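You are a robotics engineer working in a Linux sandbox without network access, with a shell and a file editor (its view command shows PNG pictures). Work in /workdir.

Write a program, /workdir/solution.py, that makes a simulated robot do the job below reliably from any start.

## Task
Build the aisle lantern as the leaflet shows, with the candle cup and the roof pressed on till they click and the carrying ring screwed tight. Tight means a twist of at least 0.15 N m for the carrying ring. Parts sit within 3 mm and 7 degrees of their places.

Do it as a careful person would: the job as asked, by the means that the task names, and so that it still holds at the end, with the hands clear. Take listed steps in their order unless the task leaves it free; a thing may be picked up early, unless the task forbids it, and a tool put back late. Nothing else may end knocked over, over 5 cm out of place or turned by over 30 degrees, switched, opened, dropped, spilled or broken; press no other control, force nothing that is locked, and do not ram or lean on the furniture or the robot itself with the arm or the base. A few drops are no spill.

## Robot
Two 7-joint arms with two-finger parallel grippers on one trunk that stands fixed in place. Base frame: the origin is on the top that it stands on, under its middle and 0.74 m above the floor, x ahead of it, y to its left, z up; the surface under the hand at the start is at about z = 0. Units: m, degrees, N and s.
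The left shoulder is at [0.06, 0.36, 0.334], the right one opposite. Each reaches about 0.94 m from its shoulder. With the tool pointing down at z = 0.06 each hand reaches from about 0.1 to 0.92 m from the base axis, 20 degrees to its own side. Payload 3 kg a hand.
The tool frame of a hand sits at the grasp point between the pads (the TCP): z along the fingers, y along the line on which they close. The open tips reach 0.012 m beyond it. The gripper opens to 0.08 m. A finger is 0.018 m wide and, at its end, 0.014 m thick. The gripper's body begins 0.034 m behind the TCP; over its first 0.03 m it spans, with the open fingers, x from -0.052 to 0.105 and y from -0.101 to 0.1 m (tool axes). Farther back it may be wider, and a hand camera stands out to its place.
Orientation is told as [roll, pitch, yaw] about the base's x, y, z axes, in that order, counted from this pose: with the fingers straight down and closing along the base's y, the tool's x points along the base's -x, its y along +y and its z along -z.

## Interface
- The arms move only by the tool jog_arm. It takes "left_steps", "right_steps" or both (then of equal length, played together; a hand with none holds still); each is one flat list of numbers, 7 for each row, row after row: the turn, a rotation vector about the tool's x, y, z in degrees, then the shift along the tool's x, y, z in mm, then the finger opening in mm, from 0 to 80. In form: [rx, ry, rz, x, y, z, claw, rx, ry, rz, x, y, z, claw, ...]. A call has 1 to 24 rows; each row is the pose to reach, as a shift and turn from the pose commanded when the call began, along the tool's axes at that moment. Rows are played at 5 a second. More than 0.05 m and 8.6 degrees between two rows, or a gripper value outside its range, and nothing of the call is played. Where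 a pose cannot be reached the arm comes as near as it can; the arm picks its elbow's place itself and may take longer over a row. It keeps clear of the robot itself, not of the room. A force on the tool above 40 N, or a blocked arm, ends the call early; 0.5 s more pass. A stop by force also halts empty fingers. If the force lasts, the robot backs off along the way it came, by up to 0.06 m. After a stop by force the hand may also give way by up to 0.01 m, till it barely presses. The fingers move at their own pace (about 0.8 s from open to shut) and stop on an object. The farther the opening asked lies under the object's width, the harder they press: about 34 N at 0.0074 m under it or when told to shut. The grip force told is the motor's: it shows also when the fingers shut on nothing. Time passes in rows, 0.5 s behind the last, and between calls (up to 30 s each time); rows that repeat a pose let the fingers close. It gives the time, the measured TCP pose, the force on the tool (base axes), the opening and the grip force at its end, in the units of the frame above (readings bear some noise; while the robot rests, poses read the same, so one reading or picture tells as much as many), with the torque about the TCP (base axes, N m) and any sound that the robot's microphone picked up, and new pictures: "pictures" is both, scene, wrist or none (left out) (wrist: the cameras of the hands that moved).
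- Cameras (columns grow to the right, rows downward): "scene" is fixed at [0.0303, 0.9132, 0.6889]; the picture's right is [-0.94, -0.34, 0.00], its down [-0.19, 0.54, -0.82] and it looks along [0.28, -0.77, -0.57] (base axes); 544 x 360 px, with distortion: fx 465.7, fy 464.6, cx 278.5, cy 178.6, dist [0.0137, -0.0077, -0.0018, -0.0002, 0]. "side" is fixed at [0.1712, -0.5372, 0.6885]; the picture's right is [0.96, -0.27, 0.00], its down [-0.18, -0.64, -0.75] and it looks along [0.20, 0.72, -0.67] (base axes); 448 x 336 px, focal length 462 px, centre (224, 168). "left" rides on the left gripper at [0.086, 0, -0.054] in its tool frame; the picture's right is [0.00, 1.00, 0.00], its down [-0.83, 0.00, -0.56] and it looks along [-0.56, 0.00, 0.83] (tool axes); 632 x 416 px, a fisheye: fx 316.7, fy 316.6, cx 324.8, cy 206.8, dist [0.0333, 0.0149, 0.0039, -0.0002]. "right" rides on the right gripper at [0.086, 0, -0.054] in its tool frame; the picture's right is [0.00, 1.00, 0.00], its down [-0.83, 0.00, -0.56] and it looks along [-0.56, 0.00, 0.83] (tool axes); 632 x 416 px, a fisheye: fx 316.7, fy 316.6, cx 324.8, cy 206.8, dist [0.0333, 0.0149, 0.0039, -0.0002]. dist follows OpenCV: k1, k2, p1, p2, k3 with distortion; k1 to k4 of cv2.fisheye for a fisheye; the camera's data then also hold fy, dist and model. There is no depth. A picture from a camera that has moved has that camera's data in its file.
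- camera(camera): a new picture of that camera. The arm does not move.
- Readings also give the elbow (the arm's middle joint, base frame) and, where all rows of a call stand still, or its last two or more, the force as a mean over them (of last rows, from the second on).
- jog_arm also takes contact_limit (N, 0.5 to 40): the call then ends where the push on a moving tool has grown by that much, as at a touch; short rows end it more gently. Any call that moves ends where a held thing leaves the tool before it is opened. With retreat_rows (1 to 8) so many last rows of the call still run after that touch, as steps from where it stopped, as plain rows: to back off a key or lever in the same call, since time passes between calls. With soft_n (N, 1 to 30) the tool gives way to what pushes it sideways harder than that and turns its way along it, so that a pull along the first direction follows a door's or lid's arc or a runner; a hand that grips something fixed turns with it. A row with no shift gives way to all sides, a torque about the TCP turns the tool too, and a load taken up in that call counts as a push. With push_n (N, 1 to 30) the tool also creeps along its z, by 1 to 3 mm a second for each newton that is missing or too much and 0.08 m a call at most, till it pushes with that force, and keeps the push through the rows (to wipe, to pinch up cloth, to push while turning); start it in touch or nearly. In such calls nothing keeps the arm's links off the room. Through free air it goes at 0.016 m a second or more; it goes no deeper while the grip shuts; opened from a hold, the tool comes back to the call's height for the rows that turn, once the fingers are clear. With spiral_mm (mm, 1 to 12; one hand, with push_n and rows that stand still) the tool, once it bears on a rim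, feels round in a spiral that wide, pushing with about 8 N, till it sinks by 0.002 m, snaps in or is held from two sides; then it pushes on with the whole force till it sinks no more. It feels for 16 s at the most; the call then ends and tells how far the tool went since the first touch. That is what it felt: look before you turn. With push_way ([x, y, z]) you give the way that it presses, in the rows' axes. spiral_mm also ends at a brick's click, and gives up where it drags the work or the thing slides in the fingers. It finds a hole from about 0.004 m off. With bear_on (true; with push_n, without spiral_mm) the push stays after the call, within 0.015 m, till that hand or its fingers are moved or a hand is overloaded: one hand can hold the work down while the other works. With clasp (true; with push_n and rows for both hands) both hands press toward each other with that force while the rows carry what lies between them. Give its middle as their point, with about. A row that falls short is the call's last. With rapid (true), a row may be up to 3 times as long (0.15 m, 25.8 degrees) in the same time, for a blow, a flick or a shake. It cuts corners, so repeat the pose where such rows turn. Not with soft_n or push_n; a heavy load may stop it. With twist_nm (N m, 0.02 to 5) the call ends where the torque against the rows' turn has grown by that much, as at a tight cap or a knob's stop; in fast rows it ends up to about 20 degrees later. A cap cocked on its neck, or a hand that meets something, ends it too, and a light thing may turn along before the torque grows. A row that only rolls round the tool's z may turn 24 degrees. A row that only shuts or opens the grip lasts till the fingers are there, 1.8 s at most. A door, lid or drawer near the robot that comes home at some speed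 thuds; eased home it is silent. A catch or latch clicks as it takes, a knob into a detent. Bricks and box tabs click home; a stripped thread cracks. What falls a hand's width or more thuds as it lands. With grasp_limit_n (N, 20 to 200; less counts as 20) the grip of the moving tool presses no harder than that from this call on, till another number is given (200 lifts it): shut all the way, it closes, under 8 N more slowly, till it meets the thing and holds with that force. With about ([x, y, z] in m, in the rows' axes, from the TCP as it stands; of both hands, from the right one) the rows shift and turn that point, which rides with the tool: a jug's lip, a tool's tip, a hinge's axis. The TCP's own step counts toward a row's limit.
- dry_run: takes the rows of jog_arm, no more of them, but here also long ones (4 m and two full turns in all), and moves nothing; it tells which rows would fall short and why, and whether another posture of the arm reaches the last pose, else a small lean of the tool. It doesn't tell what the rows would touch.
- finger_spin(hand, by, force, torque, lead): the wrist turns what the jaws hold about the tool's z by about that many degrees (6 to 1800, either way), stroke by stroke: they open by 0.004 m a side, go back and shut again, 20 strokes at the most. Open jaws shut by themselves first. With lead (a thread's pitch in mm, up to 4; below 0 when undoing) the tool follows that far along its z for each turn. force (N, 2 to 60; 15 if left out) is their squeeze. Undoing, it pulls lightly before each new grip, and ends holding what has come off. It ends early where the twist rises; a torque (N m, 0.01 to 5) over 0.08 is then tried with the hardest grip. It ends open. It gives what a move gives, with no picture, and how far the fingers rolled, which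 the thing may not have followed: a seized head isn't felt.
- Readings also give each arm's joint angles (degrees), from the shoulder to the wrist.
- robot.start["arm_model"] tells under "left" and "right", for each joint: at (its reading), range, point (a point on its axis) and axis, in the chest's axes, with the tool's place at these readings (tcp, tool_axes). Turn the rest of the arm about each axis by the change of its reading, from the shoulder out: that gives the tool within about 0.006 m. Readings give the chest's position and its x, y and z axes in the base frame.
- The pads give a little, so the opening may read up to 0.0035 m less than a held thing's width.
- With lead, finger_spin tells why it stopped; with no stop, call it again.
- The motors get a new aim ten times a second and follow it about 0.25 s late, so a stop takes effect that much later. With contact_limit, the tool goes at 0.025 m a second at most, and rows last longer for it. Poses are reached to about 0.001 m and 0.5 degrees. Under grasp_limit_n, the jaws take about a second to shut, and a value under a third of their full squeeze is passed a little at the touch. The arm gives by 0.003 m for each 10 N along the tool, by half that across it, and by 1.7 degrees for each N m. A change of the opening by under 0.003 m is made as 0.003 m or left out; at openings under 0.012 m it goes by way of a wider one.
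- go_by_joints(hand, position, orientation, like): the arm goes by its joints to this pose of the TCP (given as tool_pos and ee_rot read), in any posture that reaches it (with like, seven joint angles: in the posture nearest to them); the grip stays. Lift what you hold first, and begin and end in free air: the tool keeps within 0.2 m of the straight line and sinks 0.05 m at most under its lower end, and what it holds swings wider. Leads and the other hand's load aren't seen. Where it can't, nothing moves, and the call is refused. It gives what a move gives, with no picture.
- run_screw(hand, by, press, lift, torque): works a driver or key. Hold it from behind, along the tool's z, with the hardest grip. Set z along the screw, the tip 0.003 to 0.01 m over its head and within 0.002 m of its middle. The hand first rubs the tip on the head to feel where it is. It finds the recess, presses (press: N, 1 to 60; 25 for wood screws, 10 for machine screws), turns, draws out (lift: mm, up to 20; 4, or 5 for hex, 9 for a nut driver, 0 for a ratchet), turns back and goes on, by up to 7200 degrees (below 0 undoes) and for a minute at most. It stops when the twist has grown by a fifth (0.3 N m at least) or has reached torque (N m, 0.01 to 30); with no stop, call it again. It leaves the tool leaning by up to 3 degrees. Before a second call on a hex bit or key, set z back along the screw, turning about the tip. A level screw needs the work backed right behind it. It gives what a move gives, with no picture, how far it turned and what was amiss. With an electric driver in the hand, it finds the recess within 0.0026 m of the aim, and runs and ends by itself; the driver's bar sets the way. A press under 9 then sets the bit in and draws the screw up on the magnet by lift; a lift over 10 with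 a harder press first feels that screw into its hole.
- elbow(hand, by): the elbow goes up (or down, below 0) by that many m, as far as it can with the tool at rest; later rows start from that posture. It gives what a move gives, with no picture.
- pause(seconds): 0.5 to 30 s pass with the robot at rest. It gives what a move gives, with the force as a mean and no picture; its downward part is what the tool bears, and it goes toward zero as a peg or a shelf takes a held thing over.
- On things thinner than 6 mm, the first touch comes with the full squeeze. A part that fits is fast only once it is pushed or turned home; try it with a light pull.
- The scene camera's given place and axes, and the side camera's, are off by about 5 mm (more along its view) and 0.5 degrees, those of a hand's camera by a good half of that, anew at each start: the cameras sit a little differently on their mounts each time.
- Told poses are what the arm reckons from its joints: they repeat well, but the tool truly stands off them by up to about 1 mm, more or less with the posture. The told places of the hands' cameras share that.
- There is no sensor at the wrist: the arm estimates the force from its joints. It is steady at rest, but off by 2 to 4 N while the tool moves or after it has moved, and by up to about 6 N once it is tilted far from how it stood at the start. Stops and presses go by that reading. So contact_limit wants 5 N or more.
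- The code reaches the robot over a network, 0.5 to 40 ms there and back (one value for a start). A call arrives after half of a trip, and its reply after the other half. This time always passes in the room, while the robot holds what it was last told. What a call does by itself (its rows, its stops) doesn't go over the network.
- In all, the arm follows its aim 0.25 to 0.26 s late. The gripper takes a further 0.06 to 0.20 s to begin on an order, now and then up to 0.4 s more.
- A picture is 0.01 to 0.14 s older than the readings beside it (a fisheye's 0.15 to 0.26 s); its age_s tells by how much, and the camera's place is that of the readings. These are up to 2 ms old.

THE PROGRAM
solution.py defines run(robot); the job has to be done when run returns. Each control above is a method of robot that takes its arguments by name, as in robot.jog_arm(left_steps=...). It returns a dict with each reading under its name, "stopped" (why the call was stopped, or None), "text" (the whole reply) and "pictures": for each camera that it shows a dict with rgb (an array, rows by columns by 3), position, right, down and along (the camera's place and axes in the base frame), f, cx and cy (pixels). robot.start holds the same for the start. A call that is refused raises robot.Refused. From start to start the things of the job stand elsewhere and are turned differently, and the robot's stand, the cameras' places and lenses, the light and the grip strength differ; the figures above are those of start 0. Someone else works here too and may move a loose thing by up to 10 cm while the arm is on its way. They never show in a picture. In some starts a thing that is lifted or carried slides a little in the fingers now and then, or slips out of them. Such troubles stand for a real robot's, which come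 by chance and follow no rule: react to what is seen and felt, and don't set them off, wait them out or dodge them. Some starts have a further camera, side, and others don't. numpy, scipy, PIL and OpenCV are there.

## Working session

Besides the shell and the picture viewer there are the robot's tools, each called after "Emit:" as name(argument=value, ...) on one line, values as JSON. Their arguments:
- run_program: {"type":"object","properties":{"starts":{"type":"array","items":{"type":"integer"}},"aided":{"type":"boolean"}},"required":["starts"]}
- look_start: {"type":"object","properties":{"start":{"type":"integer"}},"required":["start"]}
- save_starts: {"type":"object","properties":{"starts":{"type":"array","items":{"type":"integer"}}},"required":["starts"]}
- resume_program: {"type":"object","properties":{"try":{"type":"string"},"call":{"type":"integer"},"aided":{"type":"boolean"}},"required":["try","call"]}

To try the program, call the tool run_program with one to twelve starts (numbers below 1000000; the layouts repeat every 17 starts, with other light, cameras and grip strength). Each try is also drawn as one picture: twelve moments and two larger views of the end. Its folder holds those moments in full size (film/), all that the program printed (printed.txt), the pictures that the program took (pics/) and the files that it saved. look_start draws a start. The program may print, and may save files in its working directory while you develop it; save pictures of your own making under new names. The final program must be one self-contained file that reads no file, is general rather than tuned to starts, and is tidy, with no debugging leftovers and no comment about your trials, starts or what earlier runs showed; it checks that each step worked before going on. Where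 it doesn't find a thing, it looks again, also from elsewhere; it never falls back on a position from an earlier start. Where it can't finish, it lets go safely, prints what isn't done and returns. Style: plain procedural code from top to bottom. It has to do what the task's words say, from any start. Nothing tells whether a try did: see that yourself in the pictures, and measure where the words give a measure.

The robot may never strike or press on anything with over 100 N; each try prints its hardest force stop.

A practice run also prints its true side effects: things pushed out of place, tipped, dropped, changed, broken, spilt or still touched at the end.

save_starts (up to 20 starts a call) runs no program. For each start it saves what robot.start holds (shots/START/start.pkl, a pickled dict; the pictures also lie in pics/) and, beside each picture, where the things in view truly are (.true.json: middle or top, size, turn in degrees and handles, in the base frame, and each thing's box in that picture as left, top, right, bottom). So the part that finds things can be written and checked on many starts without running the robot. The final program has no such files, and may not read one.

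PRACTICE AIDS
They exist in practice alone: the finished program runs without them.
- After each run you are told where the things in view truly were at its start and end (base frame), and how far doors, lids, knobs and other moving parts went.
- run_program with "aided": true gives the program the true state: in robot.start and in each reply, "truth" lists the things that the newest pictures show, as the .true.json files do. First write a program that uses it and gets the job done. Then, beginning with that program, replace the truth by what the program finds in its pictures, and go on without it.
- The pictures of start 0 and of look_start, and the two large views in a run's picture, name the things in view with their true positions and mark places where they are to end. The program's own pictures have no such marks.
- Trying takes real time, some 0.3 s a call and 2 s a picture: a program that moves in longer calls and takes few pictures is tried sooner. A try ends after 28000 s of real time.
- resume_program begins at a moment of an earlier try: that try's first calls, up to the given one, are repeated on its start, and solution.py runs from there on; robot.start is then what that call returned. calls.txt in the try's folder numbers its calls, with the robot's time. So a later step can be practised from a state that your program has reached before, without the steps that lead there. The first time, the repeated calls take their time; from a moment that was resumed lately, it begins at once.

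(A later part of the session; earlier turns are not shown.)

Emit:
run_program(starts=[68,70,72,73,74,78,79,80,81,82,83,84], aided=true)

```text
start 68: the program ran to its end; ended at 695 s after 380 calls; force stops 0; side effects: none; picture: runs/027_start68/film.png
truly, at the start (base frame, m): lantern frame middle [0.179, 0.191, 0.072], turned -88.0 degrees; votive candle middle [0.295, 0.24, 0.026], turned 149.0 degrees; lantern pane middle [0.379, 0.02, 0.07], turned -6.0 degrees; lantern pane middle [0.374, -0.024, 0.07], turned -6.0 degrees; lantern pane middle [0.368, -0.075, 0.07], turned -6.0 degrees; lantern pane middle [0.363, -0.119, 0.07], turned -6.0 degrees; chimney hood middle [0.523, -0.002, 0.006], turned -123.0 degrees; candle cup middle [0.436, 0.133, 0.024], turned 61.0 degrees; lantern roof middle [0.338, 0.445, 0.046], turned -97.0 degrees; carrying ring middle [0.21, -0.006, 0.01], turned 56.0 degrees; leaflet middle [0.615, 0.392, 0.133], turned -86.0 degrees; pane block middle [0.371, -0.049, 0.016], turned -96.0 degrees
truly, at the end (base frame, m): lantern frame middle [0.218, 0.126, 0.072], turned -89.0 degrees; votive candle middle [0.218, 0.125, 0.077], turned 150.0 degrees; lantern pane middle [0.167, 0.126, 0.08], turned -89.0 degrees; lantern pane middle [0.27, 0.127, 0.08], turned 91.0 degrees; lantern pane middle [0.218, 0.178, 0.08], turned 1.0 degrees; lantern pane middle [0.219, 0.074, 0.08], turned 1.0 degrees; chimney hood middle [0.218, 0.125, 0.209], turned -92.0 degrees; candle cup middle [0.218, 0.126, 0.042], turned 121.0 degrees; lantern roof middle [0.218, 0.126, 0.181], turned -179.0 degrees; carrying ring middle [0.218, 0.126, 0.243], turned -140.0 degrees; pane block middle [0.371, -0.049,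 0.016], turned -96.0 degrees

start 70: the program ran to its end; ended at 769 s after 403 calls; force stops 1, the hardest at 40 N; side effects: none; picture: runs/027_start70/film.png
truly, at the start (base frame, m): lantern frame middle [0.267, 0.106, 0.072], turned 96.0 degrees; votive candle middle [0.214, 0.272, 0.026], turned -41.0 degrees; lantern pane middle [0.368, -0.018, 0.07], turned 11.0 degrees; lantern pane middle [0.376, -0.062, 0.07], turned 11.0 degrees; lantern pane middle [0.385, -0.112, 0.07], turned 11.0 degrees; lantern pane middle [0.394, -0.156, 0.07], turned 11.0 degrees; chimney hood middle [0.1, -0.148, 0.006], turned 169.0 degrees; candle cup middle [0.444, 0.169, 0.024], turned 180.0 degrees; lantern roof middle [0.388, 0.368, 0.046], turned 11.0 degrees; carrying ring middle [0.078, 0.142, 0.01], turned -131.0 degrees; leaflet middle [0.591, 0.45, 0.133], turned -90.0 degrees; pane block middle [0.381, -0.087, 0.016], turned -79.0 degrees
truly, at the end (base frame, m): lantern frame middle [0.391, 0.096, 0.072], turned 98.0 degrees; votive candle middle [0.391, 0.096, 0.077], turned -93.0 degrees; lantern pane middle [0.443, 0.104, 0.08], turned 98.0 degrees; lantern pane middle [0.34, 0.09, 0.08], turned 98.0 degrees; lantern pane middle [0.385, 0.148, 0.08], turned 8.0 degrees; lantern pane middle [0.398, 0.045, 0.08], turned 8.0 degrees; chimney hood middle [0.391, 0.097, 0.209], turned 143.0 degrees; candle cup middle [0.391, 0.096, 0.042], turned 158.0 degrees; lantern roof middle [0.391, 0.096, 0.181], turned 8.0 degrees; carrying ring middle [0.391, 0.096, 0.243], turned -18.0 degrees; pane block middle [0.381, -0.087, 0.016], turned -79.0 degrees

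start 72: the program ran to its end; ended at 783 s after 424 calls; force stops 0; side effects: none; picture: runs/027_start72/film.png
truly, at the start (base frame, m): lantern frame middle [0.252, 0.076, 0.072], turned 101.0 degrees; votive candle middle [0.263, 0.314, 0.026], turned 6.0 degrees; lantern pane middle [0.528, -0.089, 0.07], turned -25.0 degrees; lantern pane middle [0.51, -0.13, 0.07], turned -25.0 degrees; lantern pane middle [0.488, -0.177, 0.07], turned -25.0 degrees; lantern pane middle [0.47, -0.217, 0.07], turned -25.0 degrees; chimney hood middle [0.286, -0.259, 0.006], turned -171.0 degrees; candle cup middle [0.067, 0.183, 0.024], turned 109.0 degrees; lantern roof middle [0.391, 0.288, 0.046], turned -136.0 degrees; carrying ring middle [0.281, -0.067, 0.01], turned -116.0 degrees; leaflet middle [0.633, 0.272, 0.133], turned -93.0 degrees; pane block middle [0.499, -0.153, 0.016], turned -115.0 degrees
truly, at the end (base frame, m): lantern frame middle [0.335, 0.059, 0.072], turned 102.0 degrees; votive candle middle [0.335, 0.058, 0.077], turned -87.0 degrees; lantern pane middle [0.284, 0.049, 0.08], turned -78.0 degrees; lantern pane middle [0.386, 0.07, 0.08], turned -78.0 degrees; lantern pane middle [0.325, 0.11, 0.08], turned 12.0 degrees; lantern pane middle [0.346, 0.008, 0.08], turned 12.0 degrees; chimney hood middle [0.334, 0.059, 0.209], turned -144.0 degrees; candle cup middle [0.335, 0.059, 0.042], turned 136.0 degrees; lantern roof middle [0.335, 0.059, 0.181], turned -168.0 degrees; carrying ring middle [0.335, 0.059, 0.243], turned -13.0 degrees; pane block middle [0.499, -0.153, 0.016], turned -115.0 degrees

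start 73: the program ran to its end; ended at 723 s after 395 calls; force stops 0; side effects: none; picture: runs/027_start73/film.png
truly, at the start (base frame, m): lantern frame middle [0.374, 0.249, 0.072], turned 87.0 degrees; votive candle middle [0.224, 0.337, 0.026], turned 73.0 degrees; lantern pane middle [0.392, 0.036, 0.07], turned 13.0 degrees; lantern pane middle [0.402, -0.007, 0.07], turned 13.0 degrees; lantern pane middle [0.413, -0.057, 0.07], turned 13.0 degrees; lantern pane middle [0.423, -0.1, 0.07], turned 13.0 degrees; chimney hood middle [0.237, 0.19, 0.006], turned -162.0 degrees; candle cup middle [0.165, 0.418, 0.024], turned 76.0 degrees; lantern roof middle [0.382, 0.431, 0.046], turned -79.0 degrees; carrying ring middle [0.208, -0.118, 0.01], turned 173.0 degrees; leaflet middle [0.584, 0.517, 0.133], turned -95.0 degrees
truly, at the end (base frame, m): lantern frame middle [0.475, 0.177, 0.072], turned 88.0 degrees; votive candle middle [0.474, 0.176, 0.077], turned -124.0 degrees; lantern pane middle [0.477, 0.229, 0.08], turned 178.0 degrees; lantern pane middle [0.527, 0.175, 0.08], turned 88.0 degrees; lantern pane middle [0.423, 0.179, 0.08], turned 88.0 degrees; lantern pane middle [0.473, 0.125, 0.08], turned -2.0 degrees; chimney hood middle [0.475, 0.176, 0.209], turned -179.0 degrees; candle cup middle [0.475, 0.177, 0.042], turned -45.0 degrees; lantern roof middle [0.475, 0.177, 0.181], turned -92.0 degrees; carrying ring middle [0.475, 0.177, 0.243], turned -32.0 degrees; pane block middle [0.407, -0.032, 0.016], turned -77.0 degrees

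start 74: the program ran to its end; ended at 755 s after 418 calls; force stops 0; side effects: none; picture: runs/027_start74/film.png
truly, at the start (base frame, m): lantern frame middle [0.139, 0.192, 0.072], turned -82.0 degrees; votive candle middle [0.162, 0.487, 0.026], turned -156.0 degrees; lantern pane middle [0.318, 0.088, 0.07], turned -2.0 degrees; lantern pane middle [0.316, 0.044, 0.07], turned -2.0 degrees; lantern pane middle [0.314, -0.007, 0.07], turned -2.0 degrees; lantern pane middle [0.313, -0.052, 0.07], turned -2.0 degrees; chimney hood middle [0.325, 0.181, 0.006], turned -46.0 degrees; candle cup middle [0.459, 0.058, 0.024], turned -173.0 degrees; lantern roof middle [0.378, 0.49, 0.046], turned -133.0 degrees; carrying ring middle [0.093, -0.1, 0.01], turned 137.0 degrees; leaflet middle [0.597, 0.477, 0.133], turned -93.0 degrees; pane block middle [0.315, 0.018, 0.016], turned -92.0 degrees
truly, at the end (base frame, m): lantern frame middle [0.182, 0.139, 0.072], turned -84.0 degrees; votive candle middle [0.183, 0.139, 0.077], turned 135.0 degrees; lantern pane middle [0.13, 0.134, 0.08], turned -84.0 degrees; lantern pane middle [0.176, 0.191, 0.08], turned 6.0 degrees; lantern pane middle [0.187, 0.088, 0.08], turned 6.0 degrees; lantern pane middle [0.233, 0.144, 0.08], turned -84.0 degrees; chimney hood middle [0.182, 0.139, 0.209], turned -85.0 degrees; candle cup middle [0.182, 0.139, 0.042], turned -167.0 degrees; lantern roof middle [0.182, 0.139, 0.181], turned -174.0 degrees; carrying ring middle [0.182, 0.139, 0.243], turned -18.0 degrees; pane block middle [0.315, 0.018, 0.016], turned -92.0 degrees

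start 78: the program ran to its end; ended at 718 s after 417 calls; force stops 0; side effects: none; picture: runs/027_start78/film.png
truly, at the start (base frame, m): lantern frame middle [0.139, 0.122, 0.072], turned -131.0 degrees; votive candle middle [0.333, 0.432, 0.026], turned 28.0 degrees; lantern pane middle [0.372, -0.009, 0.07], turned -79.0 degrees; lantern pane middle [0.328, -0.018, 0.07], turned -79.0 degrees; lantern pane middle [0.278, -0.028, 0.07], turned -79.0 degrees; lantern pane middle [0.234, -0.036, 0.07], turned -79.0 degrees; chimney hood middle [0.366, 0.212, 0.006], turned 146.0 degrees; candle cup middle [0.467, 0.13, 0.024], turned -72.0 degrees; lantern roof middle [0.518, 0.392, 0.046], turned 36.0 degrees; carrying ring middle [0.125, -0.054, 0.01], turned -115.0 degrees; leaflet middle [0.685, 0.092, 0.133], turned -134.0 degrees; pane block middle [0.303, -0.023, 0.016], turned -169.0 degrees
truly, at the end (base frame, m): lantern frame middle [0.212, 0.127, 0.072], turned -131.0 degrees; votive candle middle [0.212, 0.127, 0.077], turned -13.0 degrees; lantern pane middle [0.173, 0.16, 0.08], turned -131.0 degrees; lantern pane middle [0.178, 0.088, 0.08], turned -41.0 degrees; lantern pane middle [0.251, 0.092, 0.08], turned -131.0 degrees; lantern pane middle [0.246, 0.166, 0.08], turned -41.0 degrees; chimney hood middle [0.212, 0.126, 0.209], turned 166.0 degrees; candle cup middle [0.212, 0.127, 0.042], turned 6.0 degrees; lantern roof middle [0.212, 0.127, 0.181], turned 49.0 degrees; carrying ring middle [0.212, 0.127, 0.243], turned -7.0 degrees; pane block middle [0.303, -0.023, 0.016], turned -169.0 degrees

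start 79: the program ran to its end; ended at 628 s after 357 calls; force stops 0; side effects: none; picture: runs/027_start79/film.png
truly, at the start (base frame, m): lantern frame middle [0.215, 0.013, 0.072], turned 88.0 degrees; votive candle middle [0.402, 0.111, 0.026], turned -75.0 degrees; lantern pane middle [0.447, -0.031, 0.07], turned -2.0 degrees; lantern pane middle [0.445, -0.075, 0.07], turned -2.0 degrees; lantern pane middle [0.443, -0.127, 0.07], turned -2.0 degrees; lantern pane middle [0.441, -0.171, 0.07], turned -2.0 degrees; chimney hood middle [0.477, -0.264, 0.006], turned 172.0 degrees; candle cup middle [0.223, 0.193, 0.024], turned -180.0 degrees; lantern roof middle [0.375, 0.33, 0.046], turned 127.0 degrees; carrying ring middle [0.334, -0.077, 0.01], turned 26.0 degrees; leaflet middle [0.609, 0.356, 0.133], turned -87.0 degrees; pane block middle [0.444, -0.101, 0.016], turned -92.0 degrees
truly, at the end (base frame, m): lantern frame middle [0.249, 0.042, 0.072], turned 88.0 degrees; votive candle middle [0.249, 0.042, 0.077], turned -32.0 degrees; lantern pane middle [0.301, 0.04, 0.08], turned 88.0 degrees; lantern pane middle [0.247, -0.009, 0.08], turned -2.0 degrees; lantern pane middle [0.251, 0.094, 0.08], turned -2.0 degrees; lantern pane middle [0.198, 0.044, 0.08], turned 88.0 degrees; chimney hood middle [0.25, 0.042, 0.209], turned -144.0 degrees; candle cup middle [0.249, 0.042, 0.042], turned 163.0 degrees; lantern roof middle [0.249, 0.042, 0.181], turned 88.0 degrees; carrying ring middle [0.249, 0.042, 0.243], turned -52.0 degrees; pane block middle [0.444, -0.101, 0.016], turned -92.0 degrees

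start 80: the program ran to its end; ended at 656 s after 323 calls; force stops 0; side effects: none; picture: runs/027_start80/film.png
truly, at the start (base frame, m): lantern frame middle [0.332, 0.133, 0.072], turned -9.0 degrees; votive candle middle [0.209, 0.204, 0.026], turned 94.0 degrees; lantern pane middle [0.305, 0.006, 0.07], turned -1.0 degrees; lantern pane middle [0.304, -0.038, 0.07], turned -1.0 degrees; lantern pane middle [0.303, -0.089, 0.07], turned -1.0 degrees; lantern pane middle [0.302, -0.134, 0.07], turned -1.0 degrees; chimney hood middle [0.48, 0.199, 0.006], turned -50.0 degrees; candle cup middle [0.214, 0.307, 0.024], turned 98.0 degrees; lantern roof middle [0.398, 0.35, 0.046], turned 145.0 degrees; carrying ring middle [0.145, 0.119, 0.01], turned 70.0 degrees; leaflet middle [0.651, 0.334, 0.133], turned -89.0 degrees; pane block middle [0.303, -0.064, 0.016], turned -91.0 degrees
truly, at the end (base frame, m): lantern frame middle [0.332, 0.133, 0.072], turned -9.0 degrees; votive candle middle [0.332, 0.132, 0.077], turned 39.0 degrees; lantern pane middle [0.281, 0.142, 0.08], turned 81.0 degrees; lantern pane middle [0.34, 0.184, 0.08], turned -9.0 degrees; lantern pane middle [0.323, 0.082, 0.08], turned -9.0 degrees; lantern pane middle [0.384, 0.125, 0.08], turned -99.0 degrees; chimney hood middle [0.48, 0.199, 0.006], turned -50.0 degrees; candle cup middle [0.332, 0.133, 0.042], turned 133.0 degrees; lantern roof middle [0.332, 0.133, 0.181], turned 171.0 degrees; carrying ring middle [0.145, 0.119, 0.01], turned 70.0 degrees; leaflet middle [0.651, 0.334, 0.133], turned -89.0 degrees; pane block middle [0.303, -0.064, 0.016], turned -91.0 degrees

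start 81: the program ran to its end; ended at 180 s after 118 calls; force stops 0; side effects: none; picture: runs/027_start81/film.png
truly, at the start (base frame, m): lantern frame middle [0.181, 0.104, 0.072], turned 61.0 degrees; votive candle middle [0.358, 0.43, 0.026], turned -78.0 degrees; lantern pane middle [0.344, -0.021, 0.07], turned 21.0 degrees; lantern pane middle [0.36, -0.063, 0.07], turned 21.0 degrees; lantern pane middle [0.379, -0.111, 0.07], turned 21.0 degrees; lantern pane middle [0.395, -0.152, 0.07], turned 21.0 degrees; chimney hood middle [0.346, 0.211, 0.006], turned -119.0 degrees; candle cup middle [0.45, 0.266, 0.024], turned 114.0 degrees; lantern roof middle [0.235, 0.466, 0.046], turned 10.0 degrees; carrying ring middle [0.224, -0.077, 0.01], turned -130.0 degrees; leaflet middle [0.611, 0.491, 0.133], turned -94.0 degrees; pane block middle [0.37, -0.087, 0.016], turned -69.0 degrees
truly, at the end (base frame, m): lantern frame middle [0.262, 0.111, 0.072], turned 61.0 degrees; votive candle middle [0.358, 0.43, 0.026], turned -78.0 degrees; lantern pane middle [0.344, -0.021, 0.07], turned 21.0 degrees; lantern pane middle [0.36, -0.063, 0.07], turned 21.0 degrees; lantern pane middle [0.379, -0.111, 0.07], turned 21.0 degrees; lantern pane middle [0.395, -0.152, 0.07], turned 21.0 degrees; chimney hood middle [0.346, 0.211, 0.006], turned -119.0 degrees; candle cup middle [0.262, 0.111, 0.042], turned 160.0 degrees; lantern roof middle [0.235, 0.466, 0.046], turned 10.0 degrees; carrying ring middle [0.224, -0.077, 0.01], turned -130.0 degrees; leaflet middle [0.611, 0.491, 0.133], turned -94.0 degrees

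start 82: the program ran to its end; ended at 631 s after 354 calls; force stops 0; side effects: none; picture: runs/027_start82/film.png
truly, at the start (base frame, m): lantern frame middle [0.354, 0.166, 0.072], turned 40.0 degrees; votive candle middle [0.318, 0.339, 0.026], turned 69.0 degrees; lantern pane middle [0.233, 0.03, 0.07], turned -36.0 degrees; lantern pane middle [0.207, -0.005, 0.07], turned -36.0 degrees; lantern pane middle [0.176, -0.047, 0.07], turned -36.0 degrees; lantern pane middle [0.15, -0.083, 0.07], turned -36.0 degrees; chimney hood middle [0.426, -0.067, 0.006], turned -49.0 degrees; candle cup middle [0.505, 0.134, 0.024], turned 4.0 degrees; lantern roof middle [0.52, 0.347, 0.046], turned -15.0 degrees; carrying ring middle [0.136, 0.074, 0.01], turned 63.0 degrees; leaflet middle [0.701, 0.105, 0.133], turned -138.0 degrees
truly, at the end (base frame, m): lantern frame middle [0.353, 0.167, 0.072], turned 39.0 degrees; votive candle middle [0.353, 0.167, 0.077], turned 33.0 degrees; lantern pane middle [0.32, 0.207, 0.08], turned 39.0 degrees; lantern pane middle [0.313, 0.134, 0.08], turned -51.0 degrees; lantern pane middle [0.393, 0.2, 0.08], turned -51.0 degrees; lantern pane middle [0.386, 0.127, 0.08], turned 39.0 degrees; chimney hood middle [0.353, 0.166, 0.209], turned -54.0 degrees; candle cup middle [0.353, 0.167, 0.042], turned 87.0 degrees; lantern roof middle [0.353, 0.167, 0.181], turned -50.0 degrees; carrying ring middle [0.353, 0.167, 0.243], turned 166.0 degrees; pane block middle [0.191, -0.026, 0.016], turned -126.0 degrees; leaflet middle [0.701, 0.105, 0.133], turned -138.0 degrees

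start 83: the program ran to its end; ended at 644 s after 369 calls; force stops 0; side effects: none; picture: runs/027_start83/film.png
truly, at the start (base frame, m): lantern frame middle [0.228, 0.106, 0.072], turned -159.0 degrees; votive candle middle [0.159, 0.243, 0.026], turned -155.0 degrees; lantern pane middle [0.386, 0.097, 0.07], turned 2.0 degrees; lantern pane middle [0.388, 0.053, 0.07], turned 2.0 degrees; lantern pane middle [0.391, 0.001, 0.07], turned 2.0 degrees; lantern pane middle [0.393, -0.043, 0.07], turned 2.0 degrees; chimney hood middle [0.381, -0.217, 0.006], turned 179.0 degrees; candle cup middle [0.29, 0.31, 0.024], turned -50.0 degrees; lantern roof middle [0.26, 0.488, 0.046], turned 19.0 degrees; carrying ring middle [0.467, -0.16, 0.01], turned 95.0 degrees; leaflet middle [0.636, 0.463, 0.133], turned -87.0 degrees; pane block middle [0.389, 0.027, 0.016], turned -88.0 degrees
truly, at the end (base frame, m): lantern frame middle [0.228, 0.106, 0.072], turned -159.0 degrees; votive candle middle [0.228, 0.106, 0.077], turned -119.0 degrees; lantern pane middle [0.18, 0.087, 0.08], turned -69.0 degrees; lantern pane middle [0.277, 0.125, 0.08], turned -69.0 degrees; lantern pane middle [0.21, 0.155, 0.08], turned 21.0 degrees; lantern pane middle [0.247, 0.058, 0.08], turned 21.0 degrees; chimney hood middle [0.228, 0.106, 0.209], turned -130.0 degrees; candle cup middle [0.228, 0.106, 0.042], turned -13.0 degrees; lantern roof middle [0.228, 0.106, 0.181], turned 21.0 degrees; carrying ring middle [0.228, 0.106, 0.243], turned 178.0 degrees; pane block middle [0.389, 0.027, 0.016], turned -88.0 degrees

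start 84: the program ran to its end; ended at 794 s after 443 calls; force stops 0; side effects: none; picture: runs/027_start84/film.png
truly, at the start (base frame, m): lantern frame middle [0.188, 0.159, 0.072], turned -74.0 degrees; votive candle middle [0.355, 0.361, 0.026], turned 22.0 degrees; lantern pane middle [0.315, -0.085, 0.07], turned -61.0 degrees; lantern pane middle [0.276, -0.107, 0.07], turned -61.0 degrees; lantern pane middle [0.23, -0.131, 0.07], turned -61.0 degrees; lantern pane middle [0.191, -0.152, 0.07], turned -61.0 degrees; chimney hood middle [0.288, 0.319, 0.006], turned 94.0 degrees; candle cup middle [0.338, 0.115, 0.024], turned -36.0 degrees; lantern roof middle [0.552, 0.359, 0.046], turned -137.0 degrees; carrying ring middle [0.115, -0.038, 0.01], turned 179.0 degrees; leaflet middle [0.708, 0.212, 0.133], turned -135.0 degrees
truly, at the end (base frame, m): lantern frame middle [0.214, 0.135, 0.072], turned -74.0 degrees; votive candle middle [0.213, 0.135, 0.077], turned 23.0 degrees; lantern pane middle [0.164, 0.122, 0.08], turned -74.0 degrees; lantern pane middle [0.2, 0.186, 0.08], turned 15.0 degrees; lantern pane middle [0.264, 0.15, 0.08], turned -74.0 degrees; lantern pane middle [0.228, 0.085, 0.08], turned 16.0 degrees; chimney hood middle [0.213, 0.136, 0.209], turned 94.0 degrees; candle cup middle [0.214, 0.135, 0.042], turned 9.0 degrees; lantern roof middle [0.214, 0.135, 0.181], turned -164.0 degrees; carrying ring middle [0.214, 0.135, 0.243], turned 55.0 degrees; pane block middle [0.253, -0.119, 0.016], turned -151.0 degrees
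```

```bash
cd /workdir; for s in 80 81; do echo == $s; tail -32 runs/027_start$s/trace.txt | cut -c1-170 | uniq | tail -24; done; echo == all; for f in runs/027*/trace.txt; do echo "$(basename $(dirname $f)): $(grep -E '^[a-z 0-9]+: |^rim|force|Error' $f | cut -c1-110 | uniq | head -6 | tr '\n' '|') $(grep stroke $f | tail -1)"; done
```

```text
== 80
  #45 look r frame moved 0.5 err(-0.2,0.1,-0.5;-0) | roof err(-0.1,0.2,0.5;-0)
roof down 0.0013 [-1.2, -1.2, 0.5] False
  #46 look r frame moved 0.5 err(0.1,0.4,-0.5;-0) | roof err(-0.1,0.9,0.3;-0)
roof seated [0.5 0.2 1.3] [ 0.  -0.2  0.1]
  [225 t411 roof] ['heard: snap']
pressed 28 True 0.135 [-7.9, -11.8, 26.1]
  #47 look l hood moved 0.8 err(0.9,0.3,0.0;0)
  #48 look l hood moved 0.3 err(0.7,0.5,0.0;0)
  [239 t437 take hood] ['stopped in row 2 (left hand): the arm was blocked (forearm on something outside); the comm']
hood: the hood was not where the fingers sought it
found again hood
  #53 look l hood moved 0.4 err(0.6,0.1,0.0;0)
  #54 look l hood moved 0.5 err(0.9,0.5,0.0;0)
  [263 t479 take hood] ['stopped in row 2 (left hand): the arm was blocked (forearm on something outside); the comm']
hood: the hood was not where the fingers sought it
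found again hood
  #59 look l hood moved 0.2 err(1.1,0.4,0.0;0)
  #60 look l hood moved 0.3 err(0.8,0.5,0.0;0)
  [287 t523 take hood] ['stopped in row 2 (left hand): the arm was blocked (forearm on something outside); the comm']
hood: the hood was not where the fingers sought it
found again hood
hood: the hands cannot get at the hood
Not done: hood, ring, screwing
END calls 323 pics 65 sim 656.3 real 1258 cpu 179
== 81
  #8 look r frame moved 3.2 err(0.1,-0.5,-0.5;0)
  #9 look r frame moved 83.2 err(0.8,-2.4,-0.5;1)
take frame right cost -0.1 lean 0 -> False 0.0337 t 79.4
slid frame
  #10 look r cup moved 0.7 err(0.4,-0.2,0.0;0)
  #11 look r cup moved 0.4 err(0.5,0.1,0.0;0)
take cup right cost 0.6 lean 0 -> True 0.0442 t 95.6
  #12 look r frame moved 4.0 err(0.1,-0.3,-0.5;-0) | cup err(-0.1,-0.1,0.8;0)
  #13 look r frame moved 0.7 err(0.2,-0.1,-0.5;-1) | cup err(0.1,-0.0,0.4;0)
cup down 0.0018 [-1.0, -0.1, -1.1] False
  #14 look r frame moved 0.1 err(0.3,-0.2,-0.5;-1) | cup err(0.2,-0.4,0.9;0)
cup seated [-0.2  0.   1.9] [0.2 0.3 0.2]
  [61 t119 cup] ['heard: snap']
pressed 22 True 0.0188 [-4.7, -10.0, 19.9]
candle: the left arm has no way there: it found no way there; nothing moved
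Not done: candle, pane 1, pane 2, pane 3, pane 4, roof, hood, ring, screwing
END calls 108 pics 15 sim 180.4 real 352 cpu 36
== all
027_start68:  stroke 1106 True [-1.4, 2.7, 5.5] 0.42
027_start70:   [94 t178 ] ['stopped in row 1 (right hand): the force on the tool passed its limit at 40 N (the reading']|ring: the left arm has no way there: it found no way there; nothing moved| stroke 1112 True [-0.3, -1.2, 3.1] 0.71
027_start72:  stroke 1109 True [1.0, -1.3, 2.7] 0.53
027_start73:  stroke 1114 True [-0.9, -1.4, 4.3] 0.48
027_start74: rim 0 0 0.0118|rim 1 0 0.0134| stroke 1109 True [0.1, -1.9, 3.4] 0.45
027_start78:  stroke 1111 True [2.4, -3.5, 2.8] 0.52
027_start79:  stroke 1102 True [0.8, -0.9, 1.7] 0.47
027_start80: hood: the hood was not where the fingers sought it|hood: the hands cannot get at the hood| 
027_start81: candle: the left arm has no way there: it found no way there; nothing moved| 
027_start82:  stroke 1109 True [-1.7, -1.2, 3.8] 0.48
027_start83: rim 0 0 0.0124|rim 1 0 0.0132| stroke 1107 True [-2.4, 2.3, 5.7] 0.43
027_start84: ring: the ring slipped out of the fingers| stroke 1103 True [-1.4, 0.6, 2.1] 0.5
```

```bash
cd /workdir; ls; wc -l src/*.py; cat src/p1_basics.py src/p4_arms.py
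```

```text
dev
pics
runs
shots
solution.py
src
src_bak_2300
start0
view
   88 src/p1_basics.py
  166 src/p2_shapes.py
  299 src/p3_vision.py
  347 src/p4_arms.py
  266 src/p5_world.py
  231 src/p6_plan.py
  193 src/p7_hands.py
  353 src/p8_job.py
 1943 total
"""Builds the aisle lantern: cup, candle, four panes, roof, hood and carrying ring.

Lengths are in metres and angles in degrees unless a name says otherwise. A pose is a 4x4 matrix.
"""
import itertools
import re
from contextlib import suppress
from types import SimpleNamespace

import cv2
import numpy as np
from scipy import ndimage
from scipy.optimize import least_squares
from scipy.sparse.csgraph import dijkstra
from scipy.spatial import ConvexHull, cKDTree
from scipy.spatial.distance import cdist
from scipy.spatial.transform import Rotation

HANDS = ("left", "right")
OTHER = {"left": "right", "right": "left"}


class Trouble(Exception):
    """A step did not work out."""


class NoWay(Trouble):
    """An arm cannot get to a posture."""


# ---------------------------------------------------------------- poses


def shift(x=0.0, y=0.0, z=0.0):
    pose = np.eye(4)
    pose[:3, 3] = x, y, z
    return pose


def turn(axes, angles):
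    pose = np.eye(4)
    pose[:3, :3] = Rotation.from_euler(axes, angles, degrees=True).as_matrix()
    return pose


def inverse(pose):
    return np.linalg.inv(pose)


def carried(pose, points):
    return points @ pose[:3, :3].T + pose[:3, 3]


def nudged(pose, step):
    """The pose shifted and turned (radians) along its own axes."""
    change = shift(*step[:3])
    change[:3, :3] = Rotation.from_rotvec(step[3:]).as_matrix()
    return pose @ change


def difference(pose, other):
    """The step with which nudged() takes one pose to the other."""
    change = inverse(pose) @ other
    return np.r_[change[:3, 3], Rotation.from_matrix(change[:3, :3]).as_rotvec()]


def distance(pose, other):
    return np.linalg.norm(pose[:3, 3] - other[:3, 3])


def heading(vector):
    return np.degrees(np.arctan2(vector[1], vector[0]))


def lean(pose):
    """The angle between a pose's z and the vertical."""
    return np.degrees(np.arccos(np.clip(pose[2, 2], -1, 1)))


def lies(pose):
    return lean(pose) > 20


def unit(vectors):
    return vectors / (np.linalg.norm(vectors, axis=-1, keepdims=True) + 1e-15)


DOWN = turn("y", 180)


# ---------------------------------------------------------------- the arms and the room around them

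# Boxes in the tool frame (mm): body, its thicker back, rear box, camera, flange and the knob on it.
HAND_BOXES = np.array([(-23, 23, -102, 102, -70, -34), (-32, 32, -102, 102, -126, -70), (-52, -23, -18, 18, -79, -41),
                       (23, 105, -16, 16, -92, -38), (-44, 44, -44, 44, -160, -100),
                       (-72, -20, -72, 72, -160, -100)]) / 1000
# Balls (x, y, z, radius) round the mast between the arms.
MAST = np.array([(0, 0, 0.02, 0.052), (0.033, 0, 0.09, 0.04), (-0.06, 0, 0.09, 0.04)]
                + [(-0.01, 0, z, 0.028) for z in np.arange(0.06, 1.2, 0.025)])


def read_arm(start, hand):
    """The arm's joints in the base frame, and balls (link, place, radius) that cover its links."""
    model = start["arm_model"][hand]
    chest, axes = np.array(start["chest position"]), np.array(start["chest axes"])
    points, directions = np.array(model["point"]) @ axes + chest, unit(np.array(model["axis"]) @ axes)
    tool = np.eye(4)
    tool[:3, :3] = Rotation.from_matrix((np.array(model["tool_axes"]) @ axes).T).as_matrix()
    tool[:3, 3] = np.array(model["tcp"]) @ axes + chest
    shoulder, upper, elbow, wrist = points[1], points[2], points[3], points[5]
    forearm = directions[4] * np.sign(directions[4] @ (wrist - elbow))
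    balls = [(0, (*shoulder[:2], z), 0.075) for z in (0.02, 0.08, 0.14, 0.2, 0.26)]
    balls += [(0, (*shoulder[:2], 0), 0.1)]
    balls += [(1, shoulder + side * 0.06 * directions[1], 0.072) for side in (-1, 0, 1)]
    balls += [(2, shoulder + part * (upper - shoulder), 0.068) for part in (0.25, 0.5, 0.75)]
    balls += [(3, elbow + side * 0.05 * directions[3], 0.066) for side in (-1, 1)]
    balls += [(4, wrist - back * forearm, 0.062) for back in (0.36, 0.29, 0.22)]
    balls += [(5, wrist - back * forearm + out * directions[5], radius)
              for back, out, radius in ((0.15, 0.06, 0.045), (0.08, 0.075, 0.045), (0, 0.075, 0.056), (0, 0, 0.056))]
    balls += [(6, carried(tool, np.array([0, 0, -back])), 0.052) for back in (0.18, 0.24)]
    balls += [(7, carried(tool, np.array(place)), radius) for place, radius in (
        ((0, 0, -0.11), 0.065), ((0, 0.065, -0.08), 0.055), ((0, -0.065, -0.08), 0.055), ((0.075, 0, -0.065), 0.04),
        ((0, 0.025, -0.015), 0.035), ((0, -0.025, -0.015), 0.035))]
    links, places, radii = (np.array(column) for column in zip(*balls))
    low, high = np.array(model["range"], float).T
    high[3] -= 4  # With the elbow folded all the way, the forearm meets the shoulder.
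    return SimpleNamespace(at=np.array(model["at"]), low=low, high=high, points=points, axes=directions, tool=tool,
                           links=links, places=places, radii=radii)


def link_motions(arm, postures):
    """How each link has moved from where the arm's model shows it: postures x 8 x 4 x 4."""
    turns = np.radians(postures - arm.at)[:, :, None] * arm.axes
    steps = np.tile(np.eye(4), (len(postures), 8, 1, 1))
    steps[:, 1:, :3, :3] = Rotation.from_rotvec(turns.reshape(-1, 3)).as_matrix().reshape(-1, 7, 3, 3)
    steps[:, 1:, :3, 3] = arm.points - np.einsum("njab,jb->nja", steps[:, 1:, :3, :3], arm.points)
    for link in range(2, 8):
        steps[:, link] = steps[:, link - 1] @ steps[:, link]
    return steps


def tool_poses(arm, postures):
    return link_motions(arm, postures)[:, 7] @ arm.tool


def ball_places(arm, motions):
    motions = motions[:, arm.links]
    return np.einsum("nkab,kb->nka", motions[..., :3, :3], arm.places) + motions[..., :3, 3]


def solve(arm, poses, postures):
    """Postures that reach the poses, found from the given ones, and whether they do."""
    for _ in range(40):
        motions = link_motions(arm, postures)
        tools = motions[:, 7] @ arm.tool
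        spin = Rotation.from_matrix(poses[:, :3, :3] @ tools[:, :3, :3].transpose(0, 2, 1)).as_rotvec()
        error = np.hstack([poses[:, :3, 3] - tools[:, :3, 3], 0.3 * spin])
        size = np.linalg.norm(error, axis=1)
        if size.max() < 1e-4:
            break
        axes = np.einsum("njab,jb->nja", motions[:, :7, :3, :3], arm.axes)
        points = np.einsum("njab,jb->nja", motions[:, :7, :3, :3], arm.points) + motions[:, :7, :3, 3]
        effect = np.dstack([np.cross(axes, tools[:, None, :3, 3] - points), 0.3 * axes])
        error *= np.minimum(1, 0.1 / (size + 1e-9))[:, None]
        free = np.ones(postures.shape + (1,))
        for _ in range(2):
            gain = np.linalg.solve((effect * free).transpose(0, 2, 1) @ effect + 4e-4 * np.eye(6), error[:, :, None])
            wanted = postures + np.degrees(effect * free @ gain)[:, :, 0]
            free[(wanted < arm.low + 3) | (wanted > arm.high - 3)] = 1e-3
        postures = np.clip(wanted, arm.low + 3, arm.high - 3)
    return postures, size < 1e-3


def plain_postures(arm, poses, swing=0):
    """Rough postures for the poses: the elbow up or swung aside, the wrist not flipped."""
    wrists = poses[:, :3, 3] - 0.21 * poses[:, :3, 2] - arm.points[1]
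    side = np.sign(arm.axes[0, 2])
    far = np.clip((np.hypot(wrists[:, 0], wrists[:, 1]) - 0.3) / 0.45, 0, 1)[:, None]
    postures = (1 - far) * np.array([0, 0, 0, 155, 0, 25, 0]) + far * np.array([0, 50, 0, 65, 0, 65, 0])
    postures[:, 0] = side * (heading(wrists.T) - swing)
    postures[:, 2] = side * swing
    rest = tool_poses(arm, postures)[:, :3, :3].transpose(0, 2, 1) @ poses[:, :3, :3]
    roll = np.degrees(np.arctan2(rest[:, 1, 0] - rest[:, 0, 1], rest[:, 0, 0] + rest[:, 1, 1]))
    middle = (arm.low[6] + arm.high[6]) / 2
    postures[:, 6] = (roll * np.sign(arm.axes[6] @ arm.tool[:3, 2]) - middle + 180) % 360 - 180 + middle
    return np.clip(postures, arm.low + 3, arm.high - 3)


def strain(arm, postures):
    """Grows as joints come near their limits, the elbow straightens or the wrist twists."""
    room = np.minimum(postures - arm.low, arm.high - postures)
    return (np.sum(np.maximum(0, 1 - room / [20, 20, 20, 14, 20, 20, 25]) ** 2, axis=-1)
            + np.maximum(0, (48 - postures[..., 3]) / 20) ** 2 + (postures[..., 4] / 120) ** 2)


def tool_of(job, hand):
    return shift(*job.now[hand + "_tool_pos"]) @ turn("xyz", job.now[hand + "_ee_rot"]) @ DOWN


def posture_of(job, hand):
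    return np.array(job.now[hand + "_joint angles"])


def load_box(load):
    """The box in the tool frame that a held thing fills."""
    points = carried(load.in_tool, shape_of(load.name).shell)
    return np.column_stack([points.min(axis=0), points.max(axis=0)]).ravel()


def surroundings(job, hand, skip=(), other_posture=None):
    """Balls (x, y, z, radius) for the things, the mast and the other arm. Without a posture for that arm,
    only the part counts that it cannot turn away."""
    held = [load.name for load in job.held.values()]
    shells = [carried(pose, shape_of(name).shell) for name, pose in job.things.items()
              if name not in held and name not in skip]
    other = job.arms[OTHER[hand]]
    posture = posture_of(job, OTHER[hand]) if other_posture is None else other_posture
    balls = np.column_stack([ball_places(other, link_motions(other, posture[None]))[0], other.radii + 0.02])
    if other_posture is None:
        balls = balls[np.linalg.norm(balls[:, :2] - other.points[0, :2], axis=1) < 0.02]
        balls = balls[balls[:, 2] < other.points[1, 2] + 0.01]
    return np.vstack([np.column_stack([shell, np.zeros(len(shell))]) for shell in shells] + [MAST, balls])


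def clearance(job, hand, postures, around, opening=0.08, load=None):
    """For each posture, the least gap between the arm, with what it holds, and everything else."""
    arm = job.arms[hand]
    half = opening / 2
    fingers = [(-0.01, 0.01, side * half, side * (half + width), back, front) for side in (-1, 1)
               for width, back, front in ((0.015, -0.007, 0.012), (0.021, -0.015, -0.007), (0.028, -0.034, -0.015))]
    boxes = np.vstack([HAND_BOXES, fingers] + ([] if load is None else [load])).reshape(-1, 3, 2)
    middles, halves = boxes.mean(axis=2), np.abs(np.diff(boxes, axis=2)[:, :, 0]) / 2
    signs = np.array(list(itertools.product((-1, 1), repeat=3)))
    corners = (middles[:, None] + halves[:, None] * signs).reshape(-1, 3)
    motions = link_motions(arm, postures)
    outer, inner = (arm.links >= 3) & (arm.links <= 6), arm.links <= 2
    gaps = []
    for tool, balls in zip(motions[:, 7] @ arm.tool, ball_places(arm, motions)):
        own = np.column_stack([balls[inner], arm.radii[inner]])
        points = np.vstack([around, own])
        local = (points[:, :3] - tool[:3, 3]) @ tool[:3, :3]
        near = np.all(np.abs(local) < 0.2 + points[:, 3:], axis=1)
        beyond = np.maximum(np.abs(local[near, None] - middles) - halves, 0)
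        placed = carried(tool, corners)
        gaps.append(min(
            np.min(np.linalg.norm(beyond, axis=2) - points[near, 3:], initial=0.1),
            np.min(cdist(balls[outer], around[:, :3]) - around[:, 3] - arm.radii[outer, None]),
            np.min(cdist(balls[arm.links == 6], own[:, :3]) - own[:, 3] - arm.radii[arm.links == 6, None]),
            np.min(job.wall[3] - balls[outer] @ job.wall[:3] - arm.radii[outer]),
            np.min(job.wall[3] - placed @ job.wall[:3]),
            np.min(balls[outer, 2] - arm.radii[outer]), np.min(placed[:8 * len(HAND_BOXES), 2])))
    return np.array(gaps)


# ---------------------------------------------------------------- moving


def jog(job, hand, rows, **options):
    """Plays rows of (step, opening), with steps as difference() gives them. Returns False if it was stopped."""
    flat = [float(value) for step, opening in rows
            for value in (*np.degrees(step[3:]), *(step[:3] * 1000), opening * 1000)]
    job.now = job.robot.jog_arm(**{hand + "_steps": flat}, **options)
    job.opening[hand] = rows[-1][1]
    job.aim[hand] = nudged(job.aim[hand], rows[-1][0])
    if job.now["stopped"] or "push_n" in options or not arrived(job, hand, job.aim[hand]):
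        job.aim[hand] = tool_of(job, hand)
    take_note(job)
    return not job.now["stopped"]


def arrived(job, hand, pose):
    error = difference(tool_of(job, hand), pose)
    return np.linalg.norm(error[:3]) < 0.003 and np.linalg.norm(error[3:]) < 0.02


def lose(job, name, how):
    """Breaks off the step so that a thing is sought anew."""
    if name in job.rack:
        job.rack.remove(name)
    job.fallen = name
    raise Trouble(f"the {name} {how}")


def take_note(job):
    """Notes whether a snap fit was heard to shut or to pop open. Raises Trouble if a hand has lost its load."""
    for sound in re.findall("snap|click|pop", " ".join(re.findall("heard:.*", job.now["text"]))):
        job.clicked, job.popped = sound != "pop", sound == "pop"
    if "left the tool" in (job.now["stopped"] or ""):
        job.now = {**job.robot.pause(seconds=1.5), "stopped": job.now["stopped"]}
    for hand, load in list(job.held.items()):
        if job.now[hand + "_grip_width"] < min(0.004, load.width / 2):
            del job.held[hand]
            job.things[load.name] = tool_of(job, hand) @ load.in_tool
            lose(job, load.name, "slipped out of the fingers")


def pass_through(job, hand, poses, **options):
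    """Takes the tool through some poses, a row for each. Returns False if it was stopped on the way."""
    return jog(job, hand, [(difference(job.aim[hand], pose), job.opening[hand]) for pose in poses], **options)


def move(job, hand, pose, speed=0.2, **options):
    """Takes the tool to a pose in a straight line. Returns False if it was stopped on the way."""
    first = job.aim[hand]
    step = difference(first, pose)
    count = int(max(np.linalg.norm(step[:3]) * 5 / speed, np.degrees(np.linalg.norm(step[3:])) / 7)) + 1
    poses = [nudged(first, step * part) for part in np.minimum(np.arange(1, count + 2) / count, 1)]
    for start in range(0, len(poses), 24):
        rows = poses[start:start + 24]
        if not pass_through(job, hand, rows, **options) or distance(job.aim[hand], rows[-1]) > 0.008:
            return False
    return True


def move_freely(job, hand, pose, speed=0.2):
    """A straight move through free air that has to arrive."""
    if not any(move(job, hand, pose, speed) and arrived(job, hand, pose) for _ in range(2)):
        raise Trouble(f"the {hand} hand fell short of its aim")


def rise(job, hand, height):
    """Takes the tool straight up to that height, if it is lower."""
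    tool = job.aim[hand]
    if tool[2, 3] < height - 0.003:
        move(job, hand, shift(z=height - tool[2, 3]) @ tool, 0.1)


def set_opening(job, hand, opening, **options):
    jog(job, hand, [(np.zeros(6), opening)], **options)


def swing(job, hand, posture, pose=None):
    """Goes by the joints to a posture, in stretches short enough to keep near the straight line."""
    arm = job.arms[hand]
    first = posture_of(job, hand)
    count = int(np.max(np.abs(posture - first) / [45, 45, 60, 60, 90, 90, 360])) + 1
    for stretch in range(1, count + 1):
        like = first + (posture - first) * stretch / count
        aim = pose if stretch == count and pose is not None else tool_poses(arm, like[None])[0]
        angles = Rotation.from_matrix((aim @ DOWN)[:3, :3]).as_euler("xyz", degrees=True)
        try:
            job.now = job.robot.go_by_joints(hand=hand, position=aim[:3, 3].tolist(), orientation=angles.tolist(),
                                             like=like.tolist())
        except job.robot.Refused as refusal:
            raise NoWay(f"the {hand} arm has no way there: {refusal}") from None
        job.aim[hand] = aim if arrived(job, hand, aim) else tool_of(job, hand)
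        take_note(job)
        if job.now["stopped"]:
            raise Trouble(f"the {hand} arm was stopped on its way")


def find_way(job, hand, goal):
    """Postures to pass through so that the arm keeps clear of everything, or None."""
    arm = job.arms[hand]
    ends = np.array([posture_of(job, hand), goal])
    around = surroundings(job, hand, other_posture=posture_of(job, OTHER[hand]))
    load = load_box(job.held[hand]) if hand in job.held else None
    opening = job.now[hand + "_grip_width"]
    lifted = np.array([shift(z=rise) @ pose for rise in (0.06, 0.14, 0.24) for pose in tool_poses(arm, ends)])
    above, reached = solve(arm, lifted, np.tile(ends, (3, 1)))
    folded = [np.r_[end[0] + end[2], bend, 0, elbow, 0, wrist, end[6]] for end in (*ends, ends.mean(axis=0))
              for bend, elbow, wrist in ((-25, 135, 70), (-30, 110, 100), (-20, 70, 130))]
    stops = np.vstack([ends, above[reached], folded])
    scatter = np.random.default_rng(0).normal(size=(6, *stops.shape)) * [25, 10, 10, 15, 15, 20, 25]
    strays = np.clip(stops + scatter, arm.low + 5, arm.high - 5).reshape(-1, 7)
    stops = np.vstack([stops, strays[clearance(job, hand, strays, around, opening, load) > 0.02]])
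    end_gaps = clearance(job, hand, ends, around, opening, load)
    costs = cdist(stops * [1, 1, 1, 0.8, 0.4, 0.4, 0.2], stops * [1, 1, 1, 0.8, 0.4, 0.4, 0.2]) + 15
    checked = np.zeros(costs.shape, bool)
    for trial in itertools.count():
        # Stretches are checked only once they lie on the cheapest way; a narrow gap makes them dearer.
        toward_goal = dijkstra(np.where(checked | (trial < 600), costs, np.inf), indices=1, return_predecessors=True)[1]
        if toward_goal[0] < 0:
            return None
        way = [0]
        while way[-1] != 1:
            way.append(toward_goal[way[-1]])
        unchecked = [(a, b) for a, b in zip(way, way[1:]) if not checked[a, b]]
        if not unchecked:
            return stops[way[1:]]
        a, b = unchecked[trial % len(unchecked)]
        path = np.linspace(stops[a], stops[b], int(costs[a, b] / 3) + 2)
        travelled = cdist(tool_poses(arm, path)[:, :3, 3], tool_poses(arm, ends)[:, :3, 3])
        gaps = clearance(job, hand, path, around, opening, load)
        gap = np.min(gaps[gaps < np.min(end_gaps - 0.004 + 0.15 * travelled, axis=1)], initial=0.05)
        costs[a, b] = costs[b, a] = costs[a, b] + 4 / gap - 80 if gap > 0.01 else np.inf
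        checked[a, b] = checked[b, a] = True


def follow(job, hand, posture, pose=None):
    """Takes the arm to a posture. One that it does not get to stays on the list of those to avoid."""
    job.failed[hand].append(posture)
    way = find_way(job, hand, posture)
    if way is None:
        raise NoWay(f"no clear way for the {hand} arm")
    for stop in way[:-1]:
        swing(job, hand, stop)
    swing(job, hand, way[-1], pose)
    job.failed[hand].pop()


def failures_near(job, hand, postures):
    """For each posture, how often the arm has failed in one like it."""
    return sum(np.abs(postures - failed).max(axis=1) < 25 for failed in job.failed[hand])


def park(job, hand, others_postures):
    """Stands the arm up over its shoulder, turned so that it is clear of the other arm in those postures."""
    now = posture_of(job, hand)
    postures = np.array([(angle, -15, 0, 45, 0, 150, now[6]) for angle in range(-90, 91, 15)], float)
    gaps = clearance(job, hand, postures, surroundings(job, hand))
    for index, posture in enumerate(postures):
        around = surroundings(job, OTHER[hand], job.things, posture)
        gaps[index] = min(gaps[index], clearance(job, OTHER[hand], others_postures, around).min())
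    effort = np.abs(postures[:, 0] - now[0]) / 20000 + 0.02 * failures_near(job, hand, postures)
    goal = postures[np.argmax(np.minimum(gaps, 0.05) - effort)]
    if np.max(np.abs(goal - now)) > 10:
        follow(job, hand, goal)


def travel(job, hand, pose, postures):
    """Takes the tool to a pose in the first of the postures, with the other arm clear of them all."""
    park(job, OTHER[hand], np.vstack([postures, posture_of(job, hand)]))
    follow(job, hand, postures[0], pose)


def postures_for(job, hand, poses):
    """For each pose the least strained posture that reaches it, and that strain (infinite if none does)."""
    arm = job.arms[hand]
    swings = (0, 50, -50)
    postures, reached = solve(arm, np.tile(poses, (len(swings), 1, 1)),
                              np.vstack([plain_postures(arm, poses, angle) for angle in swings]))
    costs = np.where(reached, strain(arm, postures), np.inf).reshape(len(swings), -1) + np.abs(swings)[:, None] / 200
    best = np.argmin(costs, axis=0), np.arange(len(poses))
    return postures.reshape(len(swings), -1, 7)[best], costs[best]
```

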